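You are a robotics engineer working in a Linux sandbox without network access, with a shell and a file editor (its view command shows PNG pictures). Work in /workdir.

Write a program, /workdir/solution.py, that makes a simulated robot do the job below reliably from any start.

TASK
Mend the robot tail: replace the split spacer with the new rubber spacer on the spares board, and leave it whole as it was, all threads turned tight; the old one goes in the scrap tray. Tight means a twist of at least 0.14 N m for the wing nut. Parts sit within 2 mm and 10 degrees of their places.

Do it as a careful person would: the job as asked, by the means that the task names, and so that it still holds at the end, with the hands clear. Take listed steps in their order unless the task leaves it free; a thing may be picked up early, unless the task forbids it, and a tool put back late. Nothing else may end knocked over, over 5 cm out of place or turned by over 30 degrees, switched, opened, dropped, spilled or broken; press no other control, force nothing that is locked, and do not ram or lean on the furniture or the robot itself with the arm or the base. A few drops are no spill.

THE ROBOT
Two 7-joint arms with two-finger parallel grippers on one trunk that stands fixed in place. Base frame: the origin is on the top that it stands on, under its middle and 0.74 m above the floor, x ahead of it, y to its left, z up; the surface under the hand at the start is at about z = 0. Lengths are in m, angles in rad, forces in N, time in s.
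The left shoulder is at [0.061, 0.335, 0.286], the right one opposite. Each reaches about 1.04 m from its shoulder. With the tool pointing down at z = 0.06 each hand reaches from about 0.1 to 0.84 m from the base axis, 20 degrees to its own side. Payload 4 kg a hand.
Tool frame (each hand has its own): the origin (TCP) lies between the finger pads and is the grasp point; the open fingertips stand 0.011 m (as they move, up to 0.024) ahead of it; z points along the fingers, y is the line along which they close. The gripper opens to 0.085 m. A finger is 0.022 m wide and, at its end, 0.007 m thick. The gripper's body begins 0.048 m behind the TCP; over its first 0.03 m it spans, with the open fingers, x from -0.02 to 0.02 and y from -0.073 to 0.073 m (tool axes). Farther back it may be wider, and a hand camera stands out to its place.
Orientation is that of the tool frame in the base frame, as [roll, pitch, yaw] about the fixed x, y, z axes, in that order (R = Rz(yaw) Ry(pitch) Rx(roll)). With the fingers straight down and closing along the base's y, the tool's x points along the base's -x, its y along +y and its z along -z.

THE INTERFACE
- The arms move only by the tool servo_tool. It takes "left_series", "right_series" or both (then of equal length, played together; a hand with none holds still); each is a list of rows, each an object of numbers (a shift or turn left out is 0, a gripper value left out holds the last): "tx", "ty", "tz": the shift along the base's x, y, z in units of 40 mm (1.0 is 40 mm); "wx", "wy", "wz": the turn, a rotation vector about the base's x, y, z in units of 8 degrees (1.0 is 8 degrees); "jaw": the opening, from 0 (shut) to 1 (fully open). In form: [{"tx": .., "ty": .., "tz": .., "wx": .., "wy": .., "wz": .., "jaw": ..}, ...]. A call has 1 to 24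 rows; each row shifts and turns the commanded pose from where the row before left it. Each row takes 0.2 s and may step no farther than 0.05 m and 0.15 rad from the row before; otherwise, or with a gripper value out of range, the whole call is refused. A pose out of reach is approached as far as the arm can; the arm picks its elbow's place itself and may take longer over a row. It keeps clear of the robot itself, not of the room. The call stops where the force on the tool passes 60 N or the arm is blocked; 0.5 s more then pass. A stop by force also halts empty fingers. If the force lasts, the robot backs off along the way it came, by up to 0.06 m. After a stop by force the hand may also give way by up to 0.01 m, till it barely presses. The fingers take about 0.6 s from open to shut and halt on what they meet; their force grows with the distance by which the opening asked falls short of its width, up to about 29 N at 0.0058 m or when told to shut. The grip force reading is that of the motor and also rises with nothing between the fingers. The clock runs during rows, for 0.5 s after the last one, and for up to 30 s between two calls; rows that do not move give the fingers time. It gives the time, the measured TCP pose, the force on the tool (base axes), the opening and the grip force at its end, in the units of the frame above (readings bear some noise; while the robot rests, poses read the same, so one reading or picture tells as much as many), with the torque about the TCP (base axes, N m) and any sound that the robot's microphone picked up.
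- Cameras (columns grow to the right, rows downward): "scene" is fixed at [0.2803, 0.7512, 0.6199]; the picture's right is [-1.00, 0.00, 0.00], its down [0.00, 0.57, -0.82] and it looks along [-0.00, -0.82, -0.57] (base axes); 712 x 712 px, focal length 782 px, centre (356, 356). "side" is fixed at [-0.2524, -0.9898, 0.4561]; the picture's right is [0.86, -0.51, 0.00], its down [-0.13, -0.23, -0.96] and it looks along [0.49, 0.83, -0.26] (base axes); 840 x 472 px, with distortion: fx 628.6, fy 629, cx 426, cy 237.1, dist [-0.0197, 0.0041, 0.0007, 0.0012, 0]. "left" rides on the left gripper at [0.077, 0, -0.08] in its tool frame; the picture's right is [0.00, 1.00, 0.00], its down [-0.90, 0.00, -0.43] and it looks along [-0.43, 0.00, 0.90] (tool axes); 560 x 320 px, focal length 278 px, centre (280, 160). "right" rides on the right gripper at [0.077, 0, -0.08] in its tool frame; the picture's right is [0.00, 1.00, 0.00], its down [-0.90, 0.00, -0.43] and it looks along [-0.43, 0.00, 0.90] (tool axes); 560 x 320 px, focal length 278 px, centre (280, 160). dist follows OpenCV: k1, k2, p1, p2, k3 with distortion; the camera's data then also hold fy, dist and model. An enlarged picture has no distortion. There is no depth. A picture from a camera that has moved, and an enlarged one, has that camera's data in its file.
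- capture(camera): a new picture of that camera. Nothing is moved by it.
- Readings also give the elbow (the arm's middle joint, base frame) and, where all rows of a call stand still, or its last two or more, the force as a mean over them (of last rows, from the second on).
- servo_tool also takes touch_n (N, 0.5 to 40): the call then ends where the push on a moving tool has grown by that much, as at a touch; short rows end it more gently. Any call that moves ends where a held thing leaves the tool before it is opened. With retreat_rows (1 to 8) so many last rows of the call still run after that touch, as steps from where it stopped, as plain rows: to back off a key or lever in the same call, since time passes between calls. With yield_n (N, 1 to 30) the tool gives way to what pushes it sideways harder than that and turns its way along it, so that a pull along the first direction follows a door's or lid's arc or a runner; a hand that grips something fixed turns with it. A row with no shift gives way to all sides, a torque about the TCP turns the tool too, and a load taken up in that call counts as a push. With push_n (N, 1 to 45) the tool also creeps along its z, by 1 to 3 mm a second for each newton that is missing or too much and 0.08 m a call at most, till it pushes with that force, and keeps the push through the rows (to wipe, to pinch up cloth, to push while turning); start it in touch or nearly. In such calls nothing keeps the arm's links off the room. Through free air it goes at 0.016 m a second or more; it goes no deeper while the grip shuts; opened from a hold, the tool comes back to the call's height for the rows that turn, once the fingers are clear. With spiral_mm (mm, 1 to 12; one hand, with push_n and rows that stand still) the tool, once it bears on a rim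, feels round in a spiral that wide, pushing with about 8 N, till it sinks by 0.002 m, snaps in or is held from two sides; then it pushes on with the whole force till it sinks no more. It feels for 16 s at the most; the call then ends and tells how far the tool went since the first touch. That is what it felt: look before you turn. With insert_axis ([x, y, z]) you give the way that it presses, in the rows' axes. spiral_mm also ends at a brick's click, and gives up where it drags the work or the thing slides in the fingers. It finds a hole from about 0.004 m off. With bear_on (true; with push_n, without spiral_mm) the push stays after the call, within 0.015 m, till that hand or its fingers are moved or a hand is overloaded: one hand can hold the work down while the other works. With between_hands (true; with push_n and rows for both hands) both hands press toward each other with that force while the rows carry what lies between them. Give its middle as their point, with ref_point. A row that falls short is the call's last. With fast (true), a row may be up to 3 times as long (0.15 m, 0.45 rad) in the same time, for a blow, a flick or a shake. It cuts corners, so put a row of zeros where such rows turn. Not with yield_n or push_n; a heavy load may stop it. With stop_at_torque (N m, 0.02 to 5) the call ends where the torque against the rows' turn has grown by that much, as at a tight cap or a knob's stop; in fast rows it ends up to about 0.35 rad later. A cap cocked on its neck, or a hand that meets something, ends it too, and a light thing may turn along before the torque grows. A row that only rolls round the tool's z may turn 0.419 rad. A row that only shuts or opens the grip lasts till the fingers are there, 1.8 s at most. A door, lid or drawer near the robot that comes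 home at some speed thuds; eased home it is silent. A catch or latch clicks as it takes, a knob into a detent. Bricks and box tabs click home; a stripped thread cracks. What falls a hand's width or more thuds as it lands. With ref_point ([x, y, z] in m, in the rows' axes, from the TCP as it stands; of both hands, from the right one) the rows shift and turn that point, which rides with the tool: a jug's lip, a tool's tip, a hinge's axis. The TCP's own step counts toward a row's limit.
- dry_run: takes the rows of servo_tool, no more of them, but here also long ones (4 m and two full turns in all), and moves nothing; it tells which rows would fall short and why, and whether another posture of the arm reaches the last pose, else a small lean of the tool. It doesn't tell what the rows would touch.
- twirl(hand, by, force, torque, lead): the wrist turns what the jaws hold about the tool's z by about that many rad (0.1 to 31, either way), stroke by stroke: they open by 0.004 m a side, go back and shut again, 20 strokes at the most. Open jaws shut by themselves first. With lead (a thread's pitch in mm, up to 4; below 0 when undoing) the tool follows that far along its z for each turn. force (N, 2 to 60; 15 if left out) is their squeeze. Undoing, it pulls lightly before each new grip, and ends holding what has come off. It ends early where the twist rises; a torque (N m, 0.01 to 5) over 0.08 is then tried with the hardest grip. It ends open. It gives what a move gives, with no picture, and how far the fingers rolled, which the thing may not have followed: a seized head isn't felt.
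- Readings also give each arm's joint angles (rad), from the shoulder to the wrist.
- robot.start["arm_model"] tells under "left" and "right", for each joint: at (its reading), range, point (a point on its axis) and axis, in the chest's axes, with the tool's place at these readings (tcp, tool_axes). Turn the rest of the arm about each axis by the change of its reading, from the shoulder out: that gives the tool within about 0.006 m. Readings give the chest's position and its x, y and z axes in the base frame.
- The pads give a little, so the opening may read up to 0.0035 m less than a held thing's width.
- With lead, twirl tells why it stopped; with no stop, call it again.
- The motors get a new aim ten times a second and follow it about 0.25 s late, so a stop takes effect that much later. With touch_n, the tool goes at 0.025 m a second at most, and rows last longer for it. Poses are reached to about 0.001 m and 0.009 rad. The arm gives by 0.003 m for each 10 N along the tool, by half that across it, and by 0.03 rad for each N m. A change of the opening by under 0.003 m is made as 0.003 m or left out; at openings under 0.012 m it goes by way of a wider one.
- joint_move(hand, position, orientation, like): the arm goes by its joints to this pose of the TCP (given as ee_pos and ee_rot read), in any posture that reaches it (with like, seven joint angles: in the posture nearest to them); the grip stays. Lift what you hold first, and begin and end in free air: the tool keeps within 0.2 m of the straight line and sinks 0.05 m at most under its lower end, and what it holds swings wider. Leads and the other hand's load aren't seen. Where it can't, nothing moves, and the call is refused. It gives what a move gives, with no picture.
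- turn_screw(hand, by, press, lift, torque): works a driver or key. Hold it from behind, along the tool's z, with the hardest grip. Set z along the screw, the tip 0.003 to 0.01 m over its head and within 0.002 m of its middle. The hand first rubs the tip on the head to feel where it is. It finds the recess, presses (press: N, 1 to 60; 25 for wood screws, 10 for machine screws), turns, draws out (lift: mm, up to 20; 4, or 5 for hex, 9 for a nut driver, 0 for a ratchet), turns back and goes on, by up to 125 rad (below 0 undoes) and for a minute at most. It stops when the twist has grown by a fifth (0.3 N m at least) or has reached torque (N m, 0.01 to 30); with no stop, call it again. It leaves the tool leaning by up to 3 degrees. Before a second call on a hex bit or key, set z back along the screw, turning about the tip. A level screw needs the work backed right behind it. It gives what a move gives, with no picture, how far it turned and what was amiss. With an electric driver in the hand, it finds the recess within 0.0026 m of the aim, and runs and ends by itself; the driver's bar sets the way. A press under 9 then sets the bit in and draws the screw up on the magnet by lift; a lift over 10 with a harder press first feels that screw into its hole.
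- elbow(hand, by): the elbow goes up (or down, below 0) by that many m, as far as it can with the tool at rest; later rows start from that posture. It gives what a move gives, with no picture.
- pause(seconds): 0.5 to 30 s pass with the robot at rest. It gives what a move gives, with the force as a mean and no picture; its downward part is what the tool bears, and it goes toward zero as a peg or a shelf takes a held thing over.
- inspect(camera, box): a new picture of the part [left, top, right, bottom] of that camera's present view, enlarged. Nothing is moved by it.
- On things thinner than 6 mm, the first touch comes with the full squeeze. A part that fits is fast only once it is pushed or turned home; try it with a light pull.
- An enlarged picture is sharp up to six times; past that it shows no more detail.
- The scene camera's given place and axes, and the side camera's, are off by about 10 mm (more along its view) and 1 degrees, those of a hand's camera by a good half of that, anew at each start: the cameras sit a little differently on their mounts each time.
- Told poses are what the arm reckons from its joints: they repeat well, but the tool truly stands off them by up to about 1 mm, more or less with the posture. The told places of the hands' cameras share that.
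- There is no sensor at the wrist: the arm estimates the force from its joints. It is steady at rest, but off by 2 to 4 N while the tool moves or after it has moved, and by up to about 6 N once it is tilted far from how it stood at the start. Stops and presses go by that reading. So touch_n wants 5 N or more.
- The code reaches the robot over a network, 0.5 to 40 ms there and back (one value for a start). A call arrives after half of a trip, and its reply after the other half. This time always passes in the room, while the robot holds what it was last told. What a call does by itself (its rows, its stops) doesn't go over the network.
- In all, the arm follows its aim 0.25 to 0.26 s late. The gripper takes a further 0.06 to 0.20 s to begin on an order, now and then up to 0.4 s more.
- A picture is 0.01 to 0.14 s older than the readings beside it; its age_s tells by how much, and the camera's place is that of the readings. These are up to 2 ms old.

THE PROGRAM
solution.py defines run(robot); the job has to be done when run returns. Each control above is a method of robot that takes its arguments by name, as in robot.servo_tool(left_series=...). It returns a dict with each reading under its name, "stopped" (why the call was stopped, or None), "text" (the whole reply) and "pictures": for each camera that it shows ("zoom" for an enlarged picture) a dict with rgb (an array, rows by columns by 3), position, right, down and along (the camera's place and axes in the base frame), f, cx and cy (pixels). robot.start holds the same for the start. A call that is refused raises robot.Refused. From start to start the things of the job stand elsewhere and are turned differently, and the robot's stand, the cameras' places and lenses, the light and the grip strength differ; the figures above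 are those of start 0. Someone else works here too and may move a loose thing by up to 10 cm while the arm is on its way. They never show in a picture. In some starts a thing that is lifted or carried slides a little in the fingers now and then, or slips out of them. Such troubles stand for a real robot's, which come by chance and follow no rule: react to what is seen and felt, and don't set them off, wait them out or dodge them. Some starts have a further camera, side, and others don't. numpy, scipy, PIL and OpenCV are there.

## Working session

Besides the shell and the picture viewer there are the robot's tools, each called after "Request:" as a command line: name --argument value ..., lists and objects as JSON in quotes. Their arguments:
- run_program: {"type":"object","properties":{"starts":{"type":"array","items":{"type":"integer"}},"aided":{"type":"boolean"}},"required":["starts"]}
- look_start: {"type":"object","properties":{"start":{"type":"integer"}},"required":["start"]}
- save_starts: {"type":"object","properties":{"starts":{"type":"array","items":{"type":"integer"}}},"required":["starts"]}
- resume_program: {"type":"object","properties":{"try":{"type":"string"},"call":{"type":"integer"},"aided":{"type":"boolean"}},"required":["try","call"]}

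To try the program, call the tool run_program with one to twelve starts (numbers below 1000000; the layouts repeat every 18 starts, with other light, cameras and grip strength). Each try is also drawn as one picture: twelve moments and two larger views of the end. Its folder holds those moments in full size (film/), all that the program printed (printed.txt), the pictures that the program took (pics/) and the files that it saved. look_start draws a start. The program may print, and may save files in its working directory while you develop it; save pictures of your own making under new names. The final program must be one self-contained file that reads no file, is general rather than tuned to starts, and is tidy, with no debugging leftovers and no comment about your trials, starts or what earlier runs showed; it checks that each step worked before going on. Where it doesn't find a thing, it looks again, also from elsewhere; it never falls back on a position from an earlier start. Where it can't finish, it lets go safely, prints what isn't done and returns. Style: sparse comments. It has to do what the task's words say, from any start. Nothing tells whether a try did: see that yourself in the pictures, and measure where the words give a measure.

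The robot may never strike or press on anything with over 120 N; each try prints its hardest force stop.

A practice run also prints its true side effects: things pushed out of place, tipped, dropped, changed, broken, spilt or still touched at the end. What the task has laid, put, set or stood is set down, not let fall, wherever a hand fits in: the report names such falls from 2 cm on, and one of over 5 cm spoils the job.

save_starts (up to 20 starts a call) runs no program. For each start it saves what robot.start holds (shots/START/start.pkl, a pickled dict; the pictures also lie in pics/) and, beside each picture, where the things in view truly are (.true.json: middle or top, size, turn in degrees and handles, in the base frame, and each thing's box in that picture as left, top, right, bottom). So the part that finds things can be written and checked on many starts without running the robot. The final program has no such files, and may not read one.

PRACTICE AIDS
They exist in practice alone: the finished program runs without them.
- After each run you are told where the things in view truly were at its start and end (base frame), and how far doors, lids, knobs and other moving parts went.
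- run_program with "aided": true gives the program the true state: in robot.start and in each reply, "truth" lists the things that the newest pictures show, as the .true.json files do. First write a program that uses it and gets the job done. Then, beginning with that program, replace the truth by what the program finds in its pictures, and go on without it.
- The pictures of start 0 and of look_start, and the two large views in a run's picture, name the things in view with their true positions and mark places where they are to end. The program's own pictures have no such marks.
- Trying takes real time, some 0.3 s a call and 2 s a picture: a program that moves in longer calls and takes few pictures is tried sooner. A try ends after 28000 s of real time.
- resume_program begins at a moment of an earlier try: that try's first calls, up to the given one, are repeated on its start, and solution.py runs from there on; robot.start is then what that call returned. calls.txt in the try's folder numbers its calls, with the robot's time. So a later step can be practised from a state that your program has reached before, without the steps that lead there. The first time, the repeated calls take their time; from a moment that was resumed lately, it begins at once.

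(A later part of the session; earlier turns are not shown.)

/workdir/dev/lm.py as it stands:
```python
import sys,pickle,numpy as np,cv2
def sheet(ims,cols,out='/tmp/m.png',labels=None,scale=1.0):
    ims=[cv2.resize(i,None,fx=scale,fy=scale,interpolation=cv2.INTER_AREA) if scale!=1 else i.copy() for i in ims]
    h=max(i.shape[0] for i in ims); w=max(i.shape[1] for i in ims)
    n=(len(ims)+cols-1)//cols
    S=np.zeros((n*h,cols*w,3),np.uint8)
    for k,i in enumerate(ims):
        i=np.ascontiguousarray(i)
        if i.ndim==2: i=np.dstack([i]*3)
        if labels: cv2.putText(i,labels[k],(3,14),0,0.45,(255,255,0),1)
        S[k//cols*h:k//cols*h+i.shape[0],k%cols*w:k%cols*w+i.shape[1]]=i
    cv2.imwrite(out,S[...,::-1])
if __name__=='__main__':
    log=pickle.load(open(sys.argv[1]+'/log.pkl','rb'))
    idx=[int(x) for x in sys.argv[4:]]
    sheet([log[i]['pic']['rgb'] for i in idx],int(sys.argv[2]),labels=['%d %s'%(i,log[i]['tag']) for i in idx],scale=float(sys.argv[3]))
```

```bash
cd /workdir; ls; ls dev; wc -l dev/*.py; cat dev/ctl.py | sed -n 1,520p
```

```text
dev
pics
runs
shots
solution.py
start0
aid1.py
aid2.py
base.py
build.py
ctl.py
ed.py
hooks.py
lg.py
lm.py
mont.py
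p.sh
t1.py
t2.py
t3.py
t4.py
t5.py
t6.py
t7.py
t8.py
t9.py
vis.py
   196 dev/aid1.py
   176 dev/aid2.py
    66 dev/base.py
     8 dev/build.py
  1005 dev/ctl.py
    10 dev/ed.py
    71 dev/hooks.py
    13 dev/lg.py
    16 dev/lm.py
    17 dev/mont.py
    48 dev/t1.py
    21 dev/t2.py
    31 dev/t3.py
    54 dev/t4.py
    27 dev/t5.py
    19 dev/t6.py
    30 dev/t7.py
    14 dev/t8.py
    15 dev/t9.py
   314 dev/vis.py
  2151 total
# ---------------------------------------------------------------- arm

DOWN = np.diag([-1.0, 1.0, -1.0])
UPPER_ARM, FOREARM, WRIST = 0.421, 0.314, 0.31


class Mishap(Exception):
    """A step went wrong in a way that a fresh look may mend."""


def hand_pose(p, twist, pitch=0.0):
    return pose(p, rot(Z * twist) @ rot(Y * pitch) @ DOWN)


def raised(T, dz):
    return pose(Z * dz) @ T


def at_height(T, z):
    return raised(T, z - T[2, 3])


def swing_twist(T):
    axis = np.cross(-Z, T[:3, 2])
    swing = axis * np.arctan2(norm(axis), -T[2, 2]) / (norm(axis) + 1e-12)
    return swing, yaw_of(rot(-swing) @ T[:3, :3] @ DOWN)


class Arm:
    def __init__(self, robot, side):
        self.robot, self.side = robot, side
        self.shoulder = np.add(robot.start['chest position'], robot.start['arm_model'][side]['point'][1])
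        self.read(robot.start)
        self.aim = self.T

    def read(self, reply):
        value = lambda name: reply[self.side + '_' + name]
        self.T = pose(value('ee_pos'), Rotation.from_euler('xyz', value('ee_rot')).as_matrix())
        self.force, self.torque = np.array(value('contact_force')), value('moment')[2]
        self.width, self.squeeze, self.roll = value('grip_width'), value('finger_force'), value('joint angles')[6]
        self.text = reply['text']
        self.time = reply['time_s']  #DEV

    def easy_twist(self, T):
        """The twist at which the wrist's roll is in the middle of its range."""
        wrist = apply(T, -WRIST * Z) - self.shoulder
        return np.arctan2(wrist[1], wrist[0]) + PI

    def twist(self, T):
        middle = self.easy_twist(T)
        return middle + wrap(swing_twist(T)[1] - middle)

    def strain(self, T):
        """How awkward a pose is for the arm; infinite where it is out of reach."""
        wrist = apply(T, -WRIST * Z) - self.shoulder
        d, roll = norm(wrist), self.twist(T) - self.easy_twist(T)
        if not 0.255 < d < 0.715 or abs(roll) > 2.55:
            return np.inf
        side = np.cross(Z, wrist) / norm(wrist[:2])
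        elbow = rot(-side * np.arccos((UPPER_ARM ** 2 + d * d - FOREARM ** 2) / (2 * UPPER_ARM * d))) @ wrist * UPPER_ARM / d
        bend = np.arctan2(np.cross(wrist - elbow, T[:3, 2]) @ side, (wrist - elbow) @ T[:3, 2])
        cramped = max(0, 0.3 - d) * 10 + max(0, d - 0.67) * 10 + max(0, 0.25 - bend) + max(0, bend - 1.7) * 4
        return 0.3 * (roll / 2) ** 4 + 2 * (T[:3, 2] @ side) ** 2 + cramped

    def between(self, start, goal, step, turn):
        (s0, t0), (s1, t1) = swing_twist(start), swing_twist(goal)
        by = wrap(t1 - t0)
        if abs(by) > 0.5 and self.side == 'left':
            by = self.twist(goal) - self.twist(start)
        shift = goal[:3, 3] - start[:3, 3]
        n = int(np.ceil(max(norm(shift) / step, (norm(s1 - s0) + abs(by)) / turn)))
        share = np.cumsum(np.r_[0.5, np.ones(n - 1), 0.5, 0.15] if n > 1 else [0.7, 0.3])
        return [pose(start[:3, 3] + f * shift, rot(s0 + f * (s1 - s0)) @ rot(Z * (t0 + f * by)) @ DOWN) for f in share / share[-1]]

    def rows(self, poses):
        T, rows = self.aim, []
        for goal in poses:
            shift, turn = np.round(goal[:3, 3] - T[:3, 3], 4), np.round(rotvec(goal[:3, :3] @ T[:3, :3].T), 3)
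            T = pose(T[:3, 3] + shift, rot(turn) @ T[:3, :3])
            rows.append(dict(zip(('tx', 'ty', 'tz', 'wx', 'wy', 'wz'), np.r_[shift / 0.04, turn / np.radians(8)].tolist())))
        return {self.side + '_series': rows}, T

    def can_reach(self, *goals):
        poses = [T for a, b in zip((self.aim,) + goals, goals) for T in self.between(a, b, 0.3, 0.9)]
        return len(poses) <= 24 and 'fall short' not in self.robot.dry_run(**self.rows(poses)[0])['text']

    def push(self, goal, step=0.04, turn=0.143, **options):
        """Go toward the goal; False if a touch ended the move."""
        poses = self.between(self.aim, goal, step, turn)
        for i in range(0, len(poses), 24):
            rows, end = self.rows(poses[i:i + 24])
            reply = self.robot.servo_tool(**rows, **options)
            self.read(reply)
            self.aim = self.T if reply['stopped'] else end
            if reply['stopped']:
                if 'as was asked' not in reply['stopped']:
                    raise Mishap(reply['stopped'])
                return False
        return True

    def move(self, goal, **pace):
        """A move through free air."""
        self.push(goal, **pace)
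        error = self.T[:3, 3] - goal[:3, 3]
        if norm(error) > 0.005 or norm(rotvec(self.T[:3, :3] @ goal[:3, :3].T)) > 0.04:
            self.aim = self.T
            raise Mishap('the hand fell short of its goal')
        self.aim = pose(0.4 * error) @ self.aim

    def settle(self, goal, **pace):
        """A move through free air that ends within a third of a millimetre sideways."""
        self.move(goal, **pace)
        for _ in range(2):
            if norm(self.T[:2, 3] - goal[:2, 3]) > 0.35 * MM:
                self.aim = pose(self.T[:3, 3], self.aim[:3, :3])
                self.push(goal)

    def feel(self, z, force=7, step=0.005, slack=2 * MM):
        """Go straight up or down to z; stops at a touch that lasts. Tells how far it fell short."""
        while True:
            before = self.T[2, 3]
            arrived = self.push(at_height(self.aim, z), step=step, touch_n=force)
            short = abs(self.T[2, 3] - z)
            if arrived or short < slack or abs(self.T[2, 3] - before) < 1.5 * MM:
                return short

    def jaws(self, width):
        self.read(self.robot.servo_tool(**{self.side + '_series': [{'jaw': float(min(width / 0.085, 1))}]}))


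def finger_points(width):
    y, tips = width / 2, reach_of(width)
    ends = [(x, y + d, tips) for x in (-0.011, 0, 0.011) for d in (0, 0.007)]
    flank = ((0.018, 0.014), (0.028, 0.03), (0.036, 0.045), (0, 0.045))
    return np.array(ends + [(x, y + d, tips - back) for x in (-0.014, 0.014) for d, back in flank])


def hand_points(width):
    """Points on the hand's outside, in its own frame; all but the fingertips with some margin."""
    half = list(finger_points(width))
    half += [(x, d, -0.043) for x in (-0.027, 0.027) for d in (0, 0.04, 0.078)]
    half += [(x, d, -0.05) for x in (0.05, 0.08, 0.11) for d in (0, 0.035)]
    half += [(0.06 * np.cos(a), 0.06 * np.sin(a), z) for a in np.arange(5) * PI / 4 for z in (-0.09, -0.18, -0.3)]
    return np.vstack([half, np.multiply(half, [1, -1, 1])])


# ---------------------------------------------------------------- table

WOOD, BOARD, TRAY, GREY, ORANGE, OTHER, UNSEEN = range(7)
TINTS = np.array([(0, 0), (-0.27, -0.11), (0.75, -0.17), (-0.13, -0.22), (0.52, 0.58)])
CELL = 0.004
GRID = np.stack(np.meshgrid(np.arange(-0.04, 0.8, CELL), np.arange(-0.64, 0.72, CELL), [0.0], indexing='ij'), -1)[:, :, 0]


def tint(rgb):
    logs = np.log(rgb + 8)
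    return logs[..., :2] - logs[..., 1:]


def morph(mask, how, size):
    return cv2.morphologyEx(np.uint8(mask), how, cv2.getStructuringElement(cv2.MORPH_ELLIPSE, (size, size))) > 0


def blobs(mask, least):
    count, labels, stats, _ = cv2.connectedComponentsWithStats(np.uint8(mask))
    order = sorted(range(1, count), key=lambda i: -stats[i, cv2.CC_STAT_AREA])
    return [labels == i for i in order if stats[i, cv2.CC_STAT_AREA] >= least]


def hull(points, shape):
    mask = np.zeros(shape, np.uint8)
    cv2.fillConvexPoly(mask, cv2.convexHull(np.int32(np.clip(points, -4000, 4000))), 1)
    return mask > 0


def depth_in(mask):
    return cv2.distanceTransform(np.uint8(mask), cv2.DIST_L2, 5) * CELL


def distance_to(p):
    return norm(GRID[..., :2] - p[:2], axis=-1)


class Table:
    """What lies where on the table top, judged by colour against the bare wood."""

    def __init__(self, views):
        near = GRID[(abs(GRID[..., 0] - 0.24) < 0.12) & (abs(GRID[..., 1]) < 0.4)][::3]
        wood = np.vstack([view.colour(near) for view in views])
        self.tint, self.light = np.median(tint(wood), 0), np.median(wood.mean(1))
        self.label = np.full(GRID.shape[:2], UNSEEN)
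        self.tall = np.zeros(GRID.shape[:2], bool)

    def classify(self, rgb):
        gap = norm((tint(rgb) - self.tint)[..., None, :] - TINTS, axis=-1)
        label = gap.argmin(-1)
        return np.where(gap.min(-1) < np.array([0.13, 0.12, 0.45, 0.2, 0.4])[label], label, OTHER)

    def labels(self, view, known=()):
        """The picture's colour classes, with the fingers and the known things blanked."""
        label = self.classify(cv2.GaussianBlur(view.rgb, (0, 0), 0.8))
        hidden = np.zeros(label.shape, bool)
        for points in [apply(view.hand, finger_points(view.width) * (1, side, 1)) for side in (-1, 1)] + list(known):
            hidden |= hull(view.project(points), label.shape)
        return np.where(morph(hidden, cv2.MORPH_DILATE, 11), UNSEEN, label)

    def note(self, view, known, lasting=False):
        uv = view.project(GRID)
        col, row = np.int32(np.clip(uv + 0.5, 0, view.size - 1)).transpose(2, 0, 1)
        label = np.where(view.inside(uv), self.labels(view, known)[row, col], UNSEEN)
        self.label = np.where(label == UNSEEN, self.label, label)
        if lasting:
            for blob in blobs(morph((label != WOOD) & (label != UNSEEN) & (label != TRAY), cv2.MORPH_OPEN, 5), 0.02 / CELL ** 2):
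                self.tall |= morph(blob, cv2.MORPH_CLOSE, 13)

    def outline(self, label):
        found = blobs(morph(morph((self.label == label) & ~self.tall, cv2.MORPH_OPEN, 3), cv2.MORPH_CLOSE, 5), 0.002 / CELL ** 2)
        return morph(hull(np.argwhere(found[0])[:, ::-1], self.tall.shape), cv2.MORPH_DILATE, 3) if found else np.zeros_like(self.tall)

    def heights(self):
        board, tray = self.outline(BOARD), self.outline(TRAY)
        strange = (self.label != WOOD) & ((self.label != UNSEEN) | (GRID[..., 0] > 0.5))
        strange = morph(strange & ~morph(board, cv2.MORPH_DILATE, 9) & ~tray, cv2.MORPH_OPEN, 3) | self.tall
        return np.maximum(np.maximum(0.008 * board, 0.032 * tray), strange * np.minimum(0.02 + 2 * depth_in(strange), 0.28))

    def room(self):
        """How far each place is from anything but bare wood."""
        return np.minimum(depth_in(~morph(self.label != WOOD, cv2.MORPH_OPEN, 2)), depth_in(~self.tall) - 0.025)

    def stand_place(self, views):
        """Where a grey column stands on a dark plate amid the wood."""
        places = GRID[::2, ::2].reshape(-1, 1, 3)
        circle = np.array([(np.cos(a), np.sin(a), 0) for a in np.arange(16) * PI / 8])
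        score = 0
        for view in views:
            label = self.labels(view)
            dark = (label == GREY) & (view.rgb.mean(2) < 0.72 * self.light)
            for mask, points in ((dark, 0.046 * circle + 0.014 * Z), (label == WOOD, 0.085 * circle),
                                 ((label == GREY) & ~dark, np.outer(np.linspace(0.04, 0.11, 6), Z))):
                score = score + view.sample(np.float32(mask), view.project(places + points))[..., 0].mean(1)
        return places[score.argmax(), 0]


# ---------------------------------------------------------------- the tail

ROD_TOP, THREAD_START, PITCH, TIGHT = 0.177, 0.155, 0.001, 0.14
ROD, PLATE, SPACER, SQUEEZED = rod_shape(), plate_shape(), spacer_shape(), spacer_shape((1.02, 0.96, 1))
FINS = fins_shape([(28, 28), (25, 54), (22, 80)])
TAIL_PROFILE = [(0.047, 0.07), (0.042, 0.125), (0.035, 0.167), (0.014, 0.203)]
TURNS = np.arange(-12, 12) * PI / 12


class Part:
    def __init__(self, name, shape, width, seat, orange=False, period=None, tips=2.5 * MM, pitch=0.0):
        self.name, self.shape, self.width, self.seat, self.orange = name, shape, width, seat, orange
        self.period, self.tips, self.pitch = period, tips, pitch
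        self.pose, self.on_tail = None, False

    @property
    def middle(self):
        return apply(self.pose, self.shape.middle)

    def points(self, T=None):
        return apply(self.pose if T is None else T, self.shape.marks[::5, :3] * MM)

    def leeway(self, sigma):
        return np.multiply(sigma, [1, 1, 1, 1, 1, 1 if self.period else 1e-3])

    def grip(self, turn, pitch=0.0, tips=None):
        """The hand's pose in the part's frame, with the lowest corner of the pads at the height tips."""
        x = -0.012 * pitch
        height = (self.tips if tips is None else tips) + (0.011 - abs(x)) * abs(np.sin(pitch))
        return hand_pose(Z * height, turn, pitch) @ pose((-x, 0, -reach_of(self.width)))

    def grips(self):
        """Ways to take it, each with its cost."""
        if self.period == PI:
            return [(0, self.grip(turn)) for turn in (-PI / 2, PI / 2)]
        if self.period:
            return [(2 * abs(d), self.grip(turn + d)) for turn in (0, PI) for d in (-0.5, 0, 0.5)]
        if self.on_tail:
            return [(0.2 * (pitch < 0), self.grip(turn, pitch)) for turn in TURNS for pitch in {self.pitch, -self.pitch}]
        return [(2 * abs(abs(pitch) - self.pitch) + 0.2 * (pitch < 0) + 300 * more, self.grip(turn, pitch, self.tips + more))
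                for turn in TURNS for pitch in np.arange(-3, 4) * 0.25 for more in (0, 1.5 * MM, 3 * MM)]

    def rests(self, xy):
        """Ways in which it may lie near xy."""
        yaws = np.arange(0, self.period, PI / 12) if self.period else [0.0]
        poses = [upright(xy, z, yaw) for z in (0, 0.008, 0.014) for yaw in yaws]
        if self.shape is SPACER:
            poses += [upright(xy, 0.011, yaw) @ pose(R=rot(Y * 0.43)) @ pose(-self.shape.middle) for yaw in TURNS[::2]]
        return poses


class Job:
    def __init__(self, robot):
        self.robot = robot
        self.arm, self.other_arm = Arm(robot, 'left'), Arm(robot, 'right')
        self.mount, self.stand, self.table = CAMERA, None, None
        self.held = self.in_hand = None
        self.tip = Part('tip', tip_shape(), 0.018, 0.167, orange=True, tips=3 * MM)
        self.nut = Part('wing nut', nut_shape(), 0.034, 0.149, period=PI)
        self.upper = Part('top segment', segment_shape(16), 0.032, 0.131, period=2 * PI, tips=3.5 * MM)
        self.spacer = Part('top spacer', SPACER, 0.033, 0.121, orange=True, tips=2 * MM)
        self.lower = Part('second segment', segment_shape(19), 0.038, 0.105, period=2 * PI, tips=5.5 * MM)
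        self.split = Part('split spacer', SPACER, 0.033, 0.096, tips=1.5 * MM, pitch=0.5)
        self.new = Part('new spacer', SPACER, 0.033, 0.096, orange=True)
        self.stack = [self.tip, self.nut, self.upper, self.spacer, self.lower]
        self.parts = self.stack + [self.split, self.new]

    # ------------------------------------------------------------ getting about

    def loose_parts(self, but=None):
        return [p for p in self.parts if p.pose is not None and not p.on_tail and p not in (self.held, but)]

    def terrain(self, target=None, tail=True):
        """The height of everything that the hand must keep over, except the part that it is after."""
        H = self.table.heights()
        if target is not None and not target.on_tail:
            H[(distance_to(target.middle) < target.shape.radius + 0.012) & (H > 0.009) & ~self.table.outline(TRAY)] = 0
        for part in self.loose_parts(target):
            footprint = hull((part.points()[:, 1::-1] - GRID[0, 0, 1::-1]) / CELL + 0.5, H.shape)
            H = np.maximum(H, morph(footprint, cv2.MORPH_DILATE, 3) * part.points()[:, 2].max())
        if tail:
            H = np.maximum(H, 0.014 * (abs(apply(inv(self.stand), GRID)).max(-1) < 0.055))
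            for radius, height in TAIL_PROFILE:
                H = np.maximum(H, height * (distance_to(self.stand[:3, 3]) < radius))
        return H

    def clearance(self, T, H, points):
        P = apply(T, points)
        i, j = np.clip(np.int32((P[:, :2] - GRID[0, 0, :2]) / CELL + 0.5), 0, np.array(H.shape) - 1).T
        return (P[:, 2] - H[i, j]).min()

    def choose(self, options, H, width):
        """The cheapest of the (cost, hand pose) options that is clear and in reach."""
        points = np.vstack([hand_points(width), hand_points(width + 0.014)])
        ranked = sorted(((cost + self.arm.strain(T), T) for cost, T in options), key=lambda o: o[0])
        clear = (T for cost, T in ranked if cost < np.inf and T[2, 2] < -0.65 and self.clearance(T, H, points) > 0.5 * MM)
        for _, T in zip(range(25), clear):
            high = max(T[2, 3], self.arm.aim[2, 3], 0.22)
            if self.arm.can_reach(at_height(self.arm.aim, high), at_height(T, high), T):
                return T
        raise Mishap('no clear pose is in reach')

    def travel(self, goal):
        """Up, across and down to a pose in free air."""
        arm, H = self.arm, self.terrain()
        points = hand_points(arm.width)
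        if self.held:
            points = np.vstack([points, self.held.points(self.in_hand)])
        way = arm.between(at_height(arm.aim, 0), at_height(goal, 0), 0.008, 0.1)
        high = max([0.012 - self.clearance(T, H, points) for T in way] + [arm.aim[2, 3], goal[2, 3]])
        while high < 0.26 and min(norm(apply(raised(T, high), -WRIST * Z) - arm.shoulder) for T in way) < 0.26:
            high += 0.02
        if high > arm.aim[2, 3] + 0.003:
            arm.move(at_height(arm.aim, high), step=0.03)
        arm.move(at_height(goal, high), step=0.025 if self.held else 0.04)
        if high > goal[2, 3] + 0.001:
            arm.move(goal, step=0.025)

    def rise(self, z):
        """Go up to this height, with the hand set upright on the way."""
        aim = self.arm.aim
        if aim[2, 3] < 0.24:
            self.arm.move(at_height(aim, 0.24), step=0.03)
        self.arm.move(hand_pose(np.r_[aim[:2, 3], z], swing_twist(aim)[1]))

    def hover(self, p, z):
        """Point the hand at a place on the table from about this far, from straight above if it can."""
        now, options = self.arm.twist(self.arm.aim), []
        for twist, pitch, more in product(TURNS, (0, 0.3, 0.6), (0, 0.05, 0.1, 0.15, 0.2)):
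            T = hand_pose((p[0], p[1], 0), twist, pitch) @ pose(-Z * (z + more))
            options.append((0.1 * abs(self.arm.twist(T) - now) + 5 * more + 2 * pitch, T))
        self.travel(self.choose(options, self.terrain() + 0.02, self.arm.width))

    # ------------------------------------------------------------ looking

    def picture(self, points=None, margin=0.012):
        """The hand camera's whole view, or the part of it round these points."""
        if points is None:
            picture = self.robot.capture(camera='left')['pictures']['left']
        else:
            whole = View(self.robot.start['pictures']['left'], np.zeros(3), self.mount, 0)
            whole.hand = self.arm.T
            whole.set_mount(self.mount)
            uv, aspect = whole.project(points), whole.size / whole.size[1]
            half = (np.ptp(uv, axis=0) / 2 / aspect).max() + margin * whole.f / norm(points.mean(0) - whole.eye)
            half = aspect * np.clip(half, whole.size[1] / 10, whole.size[1] / 2)
            centre = np.clip((uv.min(0) + uv.max(0)) / 2, half, whole.size - half)
            picture = self.robot.inspect(camera='left', box=np.int32(np.r_[centre - half, centre + half]).tolist())['pictures']['zoom']
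        return View(picture, self.arm.T[:3, 3], self.mount, self.arm.width)

    def known_things(self, view, but=None):
        things = [part.points() for part in self.loose_parts(but)]
        if self.held:
            things.append(self.held.points(view.hand @ self.in_hand))
        things.append(apply(self.stand, PLATE.marks[:, :3] * MM * 1.1))
        for radius, height in TAIL_PROFILE:
            things.append(apply(self.stand, np.vstack([ring(radius - 0.004, z, 0.01)[:, :3] for z in (0, height)])))
        return things

    def map_table(self):
        view = self.picture()
        self.table.note(view, self.known_things(view))
        return view

    def survey(self):
        views = []
        for y in (0.12, -0.16):
            self.rise(0.4)
            self.arm.move(hand_pose((0.22, y, 0.4), 0.1))
            views.append(self.picture())
        return views

    def move_stand(self, T):
        for part in self.parts:
            if part.on_tail:
                part.pose = T @ inv(self.stand) @ part.pose
        self.stand = T

    def occluders(self, view):
        return [(self.held.shape, view.hand @ self.in_hand)] if self.held else []

    def fit_plate(self, view, T, yaws, span):
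        guesses = [T @ upright((0, 0), 0, yaw) for yaw in yaws]
        score, T = locate(view, PLATE, guesses, span, (0.01, 0.01, 3e-4, 1e-4, 1e-4, 0.1), self.occluders(view))
        return score, upright(T[:2, 3], 0, yaw_of(T))

    def fin_side(self, views, T):
        """The stand's pose turned by quarters till its x axis points along the fins."""
        quarters = [T @ upright((0, 0), 0, k * PI / 2) for k in range(4)]
        return max(quarters, key=lambda Q: sum(slide(view, FINS, Q, 0.002, self.occluders(view))[0] for view in views))

    def rough_stand(self, views):
        place = upright(self.table.stand_place(views))
        return max((self.fit_plate(view, place, np.arange(9) * PI / 18, 0.035) for view in views), key=lambda fit: fit[0])[1]

    def calibrate(self, stand):
        """Find the tail and the camera's true mount together, from five sides."""
        middle = self.arm.easy_twist(hand_pose(stand[:3, 3], 0))
        yaws, seen = np.arange(9) * PI / 18, []
        for turn, aside, z in ((-PI / 2, 0.05, 0.3), (-PI / 2, 0, 0.245), (0, 0, 0.245), (PI / 2, 0, 0.245), (PI / 2, -0.05, 0.3)):
            goal = hand_pose(stand[:3, 3] + Z * z, middle + turn) @ pose(Y * aside)
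            if not seen:
                self.arm.move(at_height(goal, 0.36))
            self.arm.move(goal)
            view = self.picture(apply(stand, np.vstack([PLATE.marks[:, :3] * MM, Z * 0.205])), 0.02)
            plate_score, stand = locate(view, PLATE, [stand @ upright((0, 0), 0, yaw) for yaw in yaws], 0.025, (0.01, 0.01, 0.005, 0.01, 0.01, 0.1))
            tip_score, tip = locate(view, self.tip.shape, [raised(stand, self.tip.seat)], 0.015, (0.01, 0.01, 0.005, 0.01, 0.01, 1e-4))
            note('cal', plate_score, tip_score, stand[:3, 3], tip[:3, 3]); sketch(view, 'cal', (PLATE, stand), (self.tip.shape, tip))  #DEV
            if min(plate_score, tip_score) < 0.45:
                raise Mishap('the tail is not where it seemed')
            seen.append((view, matches(view, PLATE, stand, 2.5), matches(view, self.tip.shape, tip, 2.5)))
            stand, yaws = upright(stand[:2, 3], 0, yaw_of(stand)), [0]
        sigma = np.array([0.005] * 3 + [0.01] * 3 + [0.01, 0.01, 0.05, 0.001, 0.001])

        def errors(x):
            d = x * sigma
            T, result = stand @ upright(d[6:8], 0, d[8]), []
            for view, plate, tip in seen:
                view.set_mount(nudged(CAMERA, d[:6]))
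                result += [misfit(view, T @ upright(d[9:]), plate), misfit(view, raised(T, self.tip.seat), tip)]
            return result

        weight = 0.3 * np.concatenate([found[3] for _, *both in seen for found in both])
        x = solve(lambda x: np.concatenate(errors(x)), np.zeros(11), weight, (100, 30, 10, 5, 3, 2, 2))
        note('mount', x * sigma * 1000, np.array([np.median(abs(e)) for e in errors(x)]))  #DEV
        if max(np.median(abs(e)) for e in errors(x)) > 2.5:
            raise Mishap('the tail moved while it was measured')
        d = x * sigma
        self.mount = nudged(CAMERA, d[:6])
        self.stand = self.fin_side([view for view, _, _ in seen], stand @ upright(d[6:8], 0, d[8]))

    def see_stand(self):
        """Measure the stand from over it; look for it afresh if it has been moved."""
        for _ in range(3):
            view = self.picture(apply(self.stand, PLATE.marks[:, :3] * MM), 0.025)
            score, T = self.fit_plate(view, self.stand, (-0.2, 0, 0.2), 0.02)
            note('stand', score, T[:2, 3] - self.stand[:2, 3], np.degrees(yaw_of(T))); sketch(view, 'stand', (PLATE, T))  #DEV
            if score > 0.5:
                return self.move_stand(T)
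            back = self.arm.aim
            views = self.survey()
            place = self.rough_stand(views)[:3, 3]
            self.arm.move(hand_pose(place + 0.3 * Z, self.arm.easy_twist(hand_pose(place, 0))))
            view = self.picture(apply(upright(place), PLATE.marks[:, :3] * MM), 0.035)
            score, T = self.fit_plate(view, upright(place), np.arange(9) * PI / 18, 0.025)
            if score > 0.5:
                self.move_stand(self.fin_side(views + [view], T))
                for view in views:
                    self.table.note(view, self.known_things(view))
                raise Mishap('the tail has been moved')
            self.travel(back)
        raise Mishap('the tail is not to be seen')

    def see_rod(self):
        self.see_stand()
        view = self.picture(apply(self.stand, [Z * 0.16, Z * ROD_TOP]))
        score, T = locate(view, ROD, [self.stand], 0.002, (0.002, 0.002, 1e-5, 1e-5, 1e-5, 1e-4), self.occluders(view))
        note('rod', score, T[:2, 3] - self.stand[:2, 3]); sketch(view, 'rod', (ROD, T))  #DEV
        if score > 0.4 and norm(T[:2, 3] - self.stand[:2, 3]) < 0.002:
            self.move_stand(upright(T[:2, 3], 0, yaw_of(self.stand)))

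    def looks_right(self, view, part, score, T, others=()):
        """Whether a fit has the part's outline and colour."""
        inside = hull(view.project(part.points(T)), view.rgb.shape[:2])
        orange = (self.table.classify(view.rgb[inside][::7]) == ORANGE).mean() if inside.any() else 0.0
        good = score > (0.36 if part is self.nut else 0.45) and (orange > 0.25) == part.orange
        note('fit', part.name, good, score, orange, T[:3, 3], np.degrees(T[:2, 2]), np.degrees(yaw_of(T)), truth(part, T)); sketch(view, part.name, (part.shape, T, others))  #DEV
        return good

    def fit(self, view, part, guesses, span, sigma, others=()):
        """The part's best fit in a picture, or None."""
        score, T = locate(view, part.shape, guesses, span, part.leeway(sigma), others, keep=min(6, 2 + len(guesses) // 4))
        return T if self.looks_right(view, part, score, T, others) else None

    def see(self, part):
        """Measure a part where it is believed to be; False if it isn't there."""
        view = self.picture(part.points(), 0.016)
```

```bash
cd /workdir; cat dev/hooks.py; cat dev/build.py; cat dev/ed.py; cat dev/lg.py
```

```text
# ---- dev hooks
import pickle as _pk, traceback as _tb, os as _os
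_out = open('out.txt', 'w'); _S = {'n': 0, 'job': None, 'truth': None, 'log': []}
_os.makedirs('sk', exist_ok=True)
def _fmt(x):
    if isinstance(x, (float, np.floating)): return '%.4g' % round(float(x), 4)
    if isinstance(x, (np.ndarray, tuple)): return str(np.round(np.array(x, float), 4).tolist()).replace(' ', '')
    return str(x).replace('\n', ' ')
def note(*a):
    _out.write('%5.0f %s\n' % (_S['job'].arm.time, ' '.join(_fmt(x) for x in a))); _out.flush()
def truth(part, T):
    names = {'tip': 'tail tip', 'wing nut': 'wing nut', 'split spacer': 'split spacer'}
    name = names.get(part.name, 'tail segment' if part.period else 'rubber spacer')
    c = apply(T, part.shape.middle + (X * 0.0065 if name == 'tail segment' else 0))
    ts = [t for t in _S['truth'] or [] if t['name'] == name and 'centre' in t]
    if not ts: return ''
    t = min(ts, key=lambda t: norm(c - t['centre']))
    return 'err %s yaw %s tilt %s' % (_fmt(np.round((c - t['centre']) * 1000, 1)), t['yaw'], t['tilt'])
def sketch(view, tag, *items):
    im = np.clip(view.rgb, 0, 255).astype(np.uint8).copy()
    for it in items:
        for u in view.outline(*it)[1]: im[int(round(u[1])), int(round(u[0]))] = (0, 255, 0)
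    _S['n'] += 1
    cv2.imwrite('sk_%03d_t%d_%s.jpg' % (_S['n'], _S['job'].arm.time, tag.replace(' ', '')), im[..., ::-1], [cv2.IMWRITE_JPEG_QUALITY, 88])
    _S['log'].append(dict(tag=tag, t=_S['job'].arm.time, rgb=np.uint8(view.rgb), hand=view.hand, mount=inv(view.hand) @ view.camera, f=view.f, centre=view.centre, width=view.width,
                          items=[it[1] for it in items], truth=_S['truth'], stand=_S['job'].stand))
class _Spy:
    def __init__(s, r): s._r = r
    def __getattr__(s, k):
        f = getattr(s._r, k)
        if k in ('start', 'Refused'): return f
        def g(**kw):
            o = f(**kw)
            if k in ('capture', 'inspect'): _S['truth'] = o.get('truth')
            if k == 'dry_run' and 'fall short' in o['text']: note('   dry', o['text'][:150])
            if k != 'dry_run':
                ex = [l for l in o['text'].split('\n') if l.startswith(('heard', 'left hand', 'right hand'))]
                if ex: note('   >>', ex)
                if o.get('stopped') and 'as was asked' not in o['stopped']: note('   STOP', o['stopped'])
            return o
        return g
_init = Job.__init__
def _init2(s, r): _init(s, r); _S['job'] = s
Job.__init__ = _init2
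_run = run
def run(robot):
    try:
        _run(_Spy(robot)); note('END')
    except BaseException:
        note('CRASH', _tb.format_exc()[-900:])
    finally:
        _pk.dump(_S['log'], open('log.pkl', 'wb'))
        j = _S['job']
        if j.table is not None and j.stand is not None:
            pal = np.array([(190, 160, 120), (100, 160, 120), (200, 30, 30), (170, 170, 180), (250, 120, 0), (120, 0, 160), (0, 0, 0)], np.uint8)
            im = np.hstack([pal[j.table.label], np.dstack([np.uint8(np.sqrt(j.terrain() / 0.28) * 255)] * 3)])
            cv2.imwrite('map.png', im[..., ::-1])
def experiment(j):
    arm, nut = j.arm, j.nut
    for by in (0.07, 0.14):
        twist, room = j.grip_wings(-1); a = arm.torque
        j.turn_nut(twist, -by); b = arm.torque
        note('EXP tips', by, a, b, 'held', j.let_twist_go(), np.degrees(j.see_wings()))
    for last in (0.1, 0.25, 0.45, 0.5):
        mid = arm.easy_twist(j.nut_hand(0)); twist = mid + 0.3 + wrap(yaw_of(nut.pose) - mid - 0.3, PI)
        arm.move(j.nut_hand(twist, 0.001), turn=0.25); arm.settle(j.nut_hand(twist, 0.001)); arm.jaws(0); a = arm.torque; w = arm.width
        arm.push(j.nut_hand(twist - last, 0.001), turn=0.07); b = arm.torque; w2 = arm.width
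        arm.jaws(0.028); c = arm.torque; arm.jaws(0.05)
        note('EXP hub', last, w, w2, a, b, 'held', b - c, b - arm.torque, np.degrees(j.see_wings()))
import sys
src=open('/workdir/dev/vis.py').read().rstrip()+'\n\n\n'+open('/workdir/dev/ctl.py').read()
if 'final' in sys.argv:
    src=''.join(l for l in src.splitlines(True) if '#DEV' not in l)
else:
    src+=open('/workdir/dev/hooks.py').read()
open(sys.argv[-1] if sys.argv[-1].endswith('.py') and len(sys.argv)>1 else '/workdir/solution.py','w').write(src)
compile(src,'s','exec'); print(len(src.splitlines()),'lines')
class Ed:
    def __init__(s,f='/workdir/dev/ctl.py'): s.f=f; s.t=open(f).read()
    def rep(s,a,b,n=1):
        assert s.t.count(a)>=1,('missing',a)
        assert n==0 or s.t.count(a)==n,(a,s.t.count(a))
        s.t=s.t.replace(a,b)
    def cut(s,a,b,new):
        assert s.t.count(a)==1,(a,s.t.count(a))
        i=s.t.index(a); j=s.t.index(b,i+1); s.t=s.t[:i]+new+s.t[j:]
    def save(s): open(s.f,'w').write(s.t)
import os,pickle,sys,time,glob
os.chdir('/tmp'); sys.path.insert(0,'/workdir'); sys.path.insert(0,'/workdir/dev')
from solution import *
import solution as S
from lm import sheet
def view(l):
    v=View.__new__(View); v.hand=l['hand']; v.rgb=np.float32(l['rgb']); v.f=l['f']; v.centre=l['centre']; v.size=np.array(v.rgb.shape[1::-1]); v.width=l['width']; v.slopes={}; v.set_mount(l['mount']); return v
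def load(d): return pickle.load(open('/workdir/runs/%s/log.pkl'%d,'rb'))
def draw(v,*items):
    im=np.uint8(v.rgb).copy()
    for it in items:
        for u in v.outline(*it)[1]: im[int(round(u[1])),int(round(u[0]))]=(0,255,0)
    return im
```

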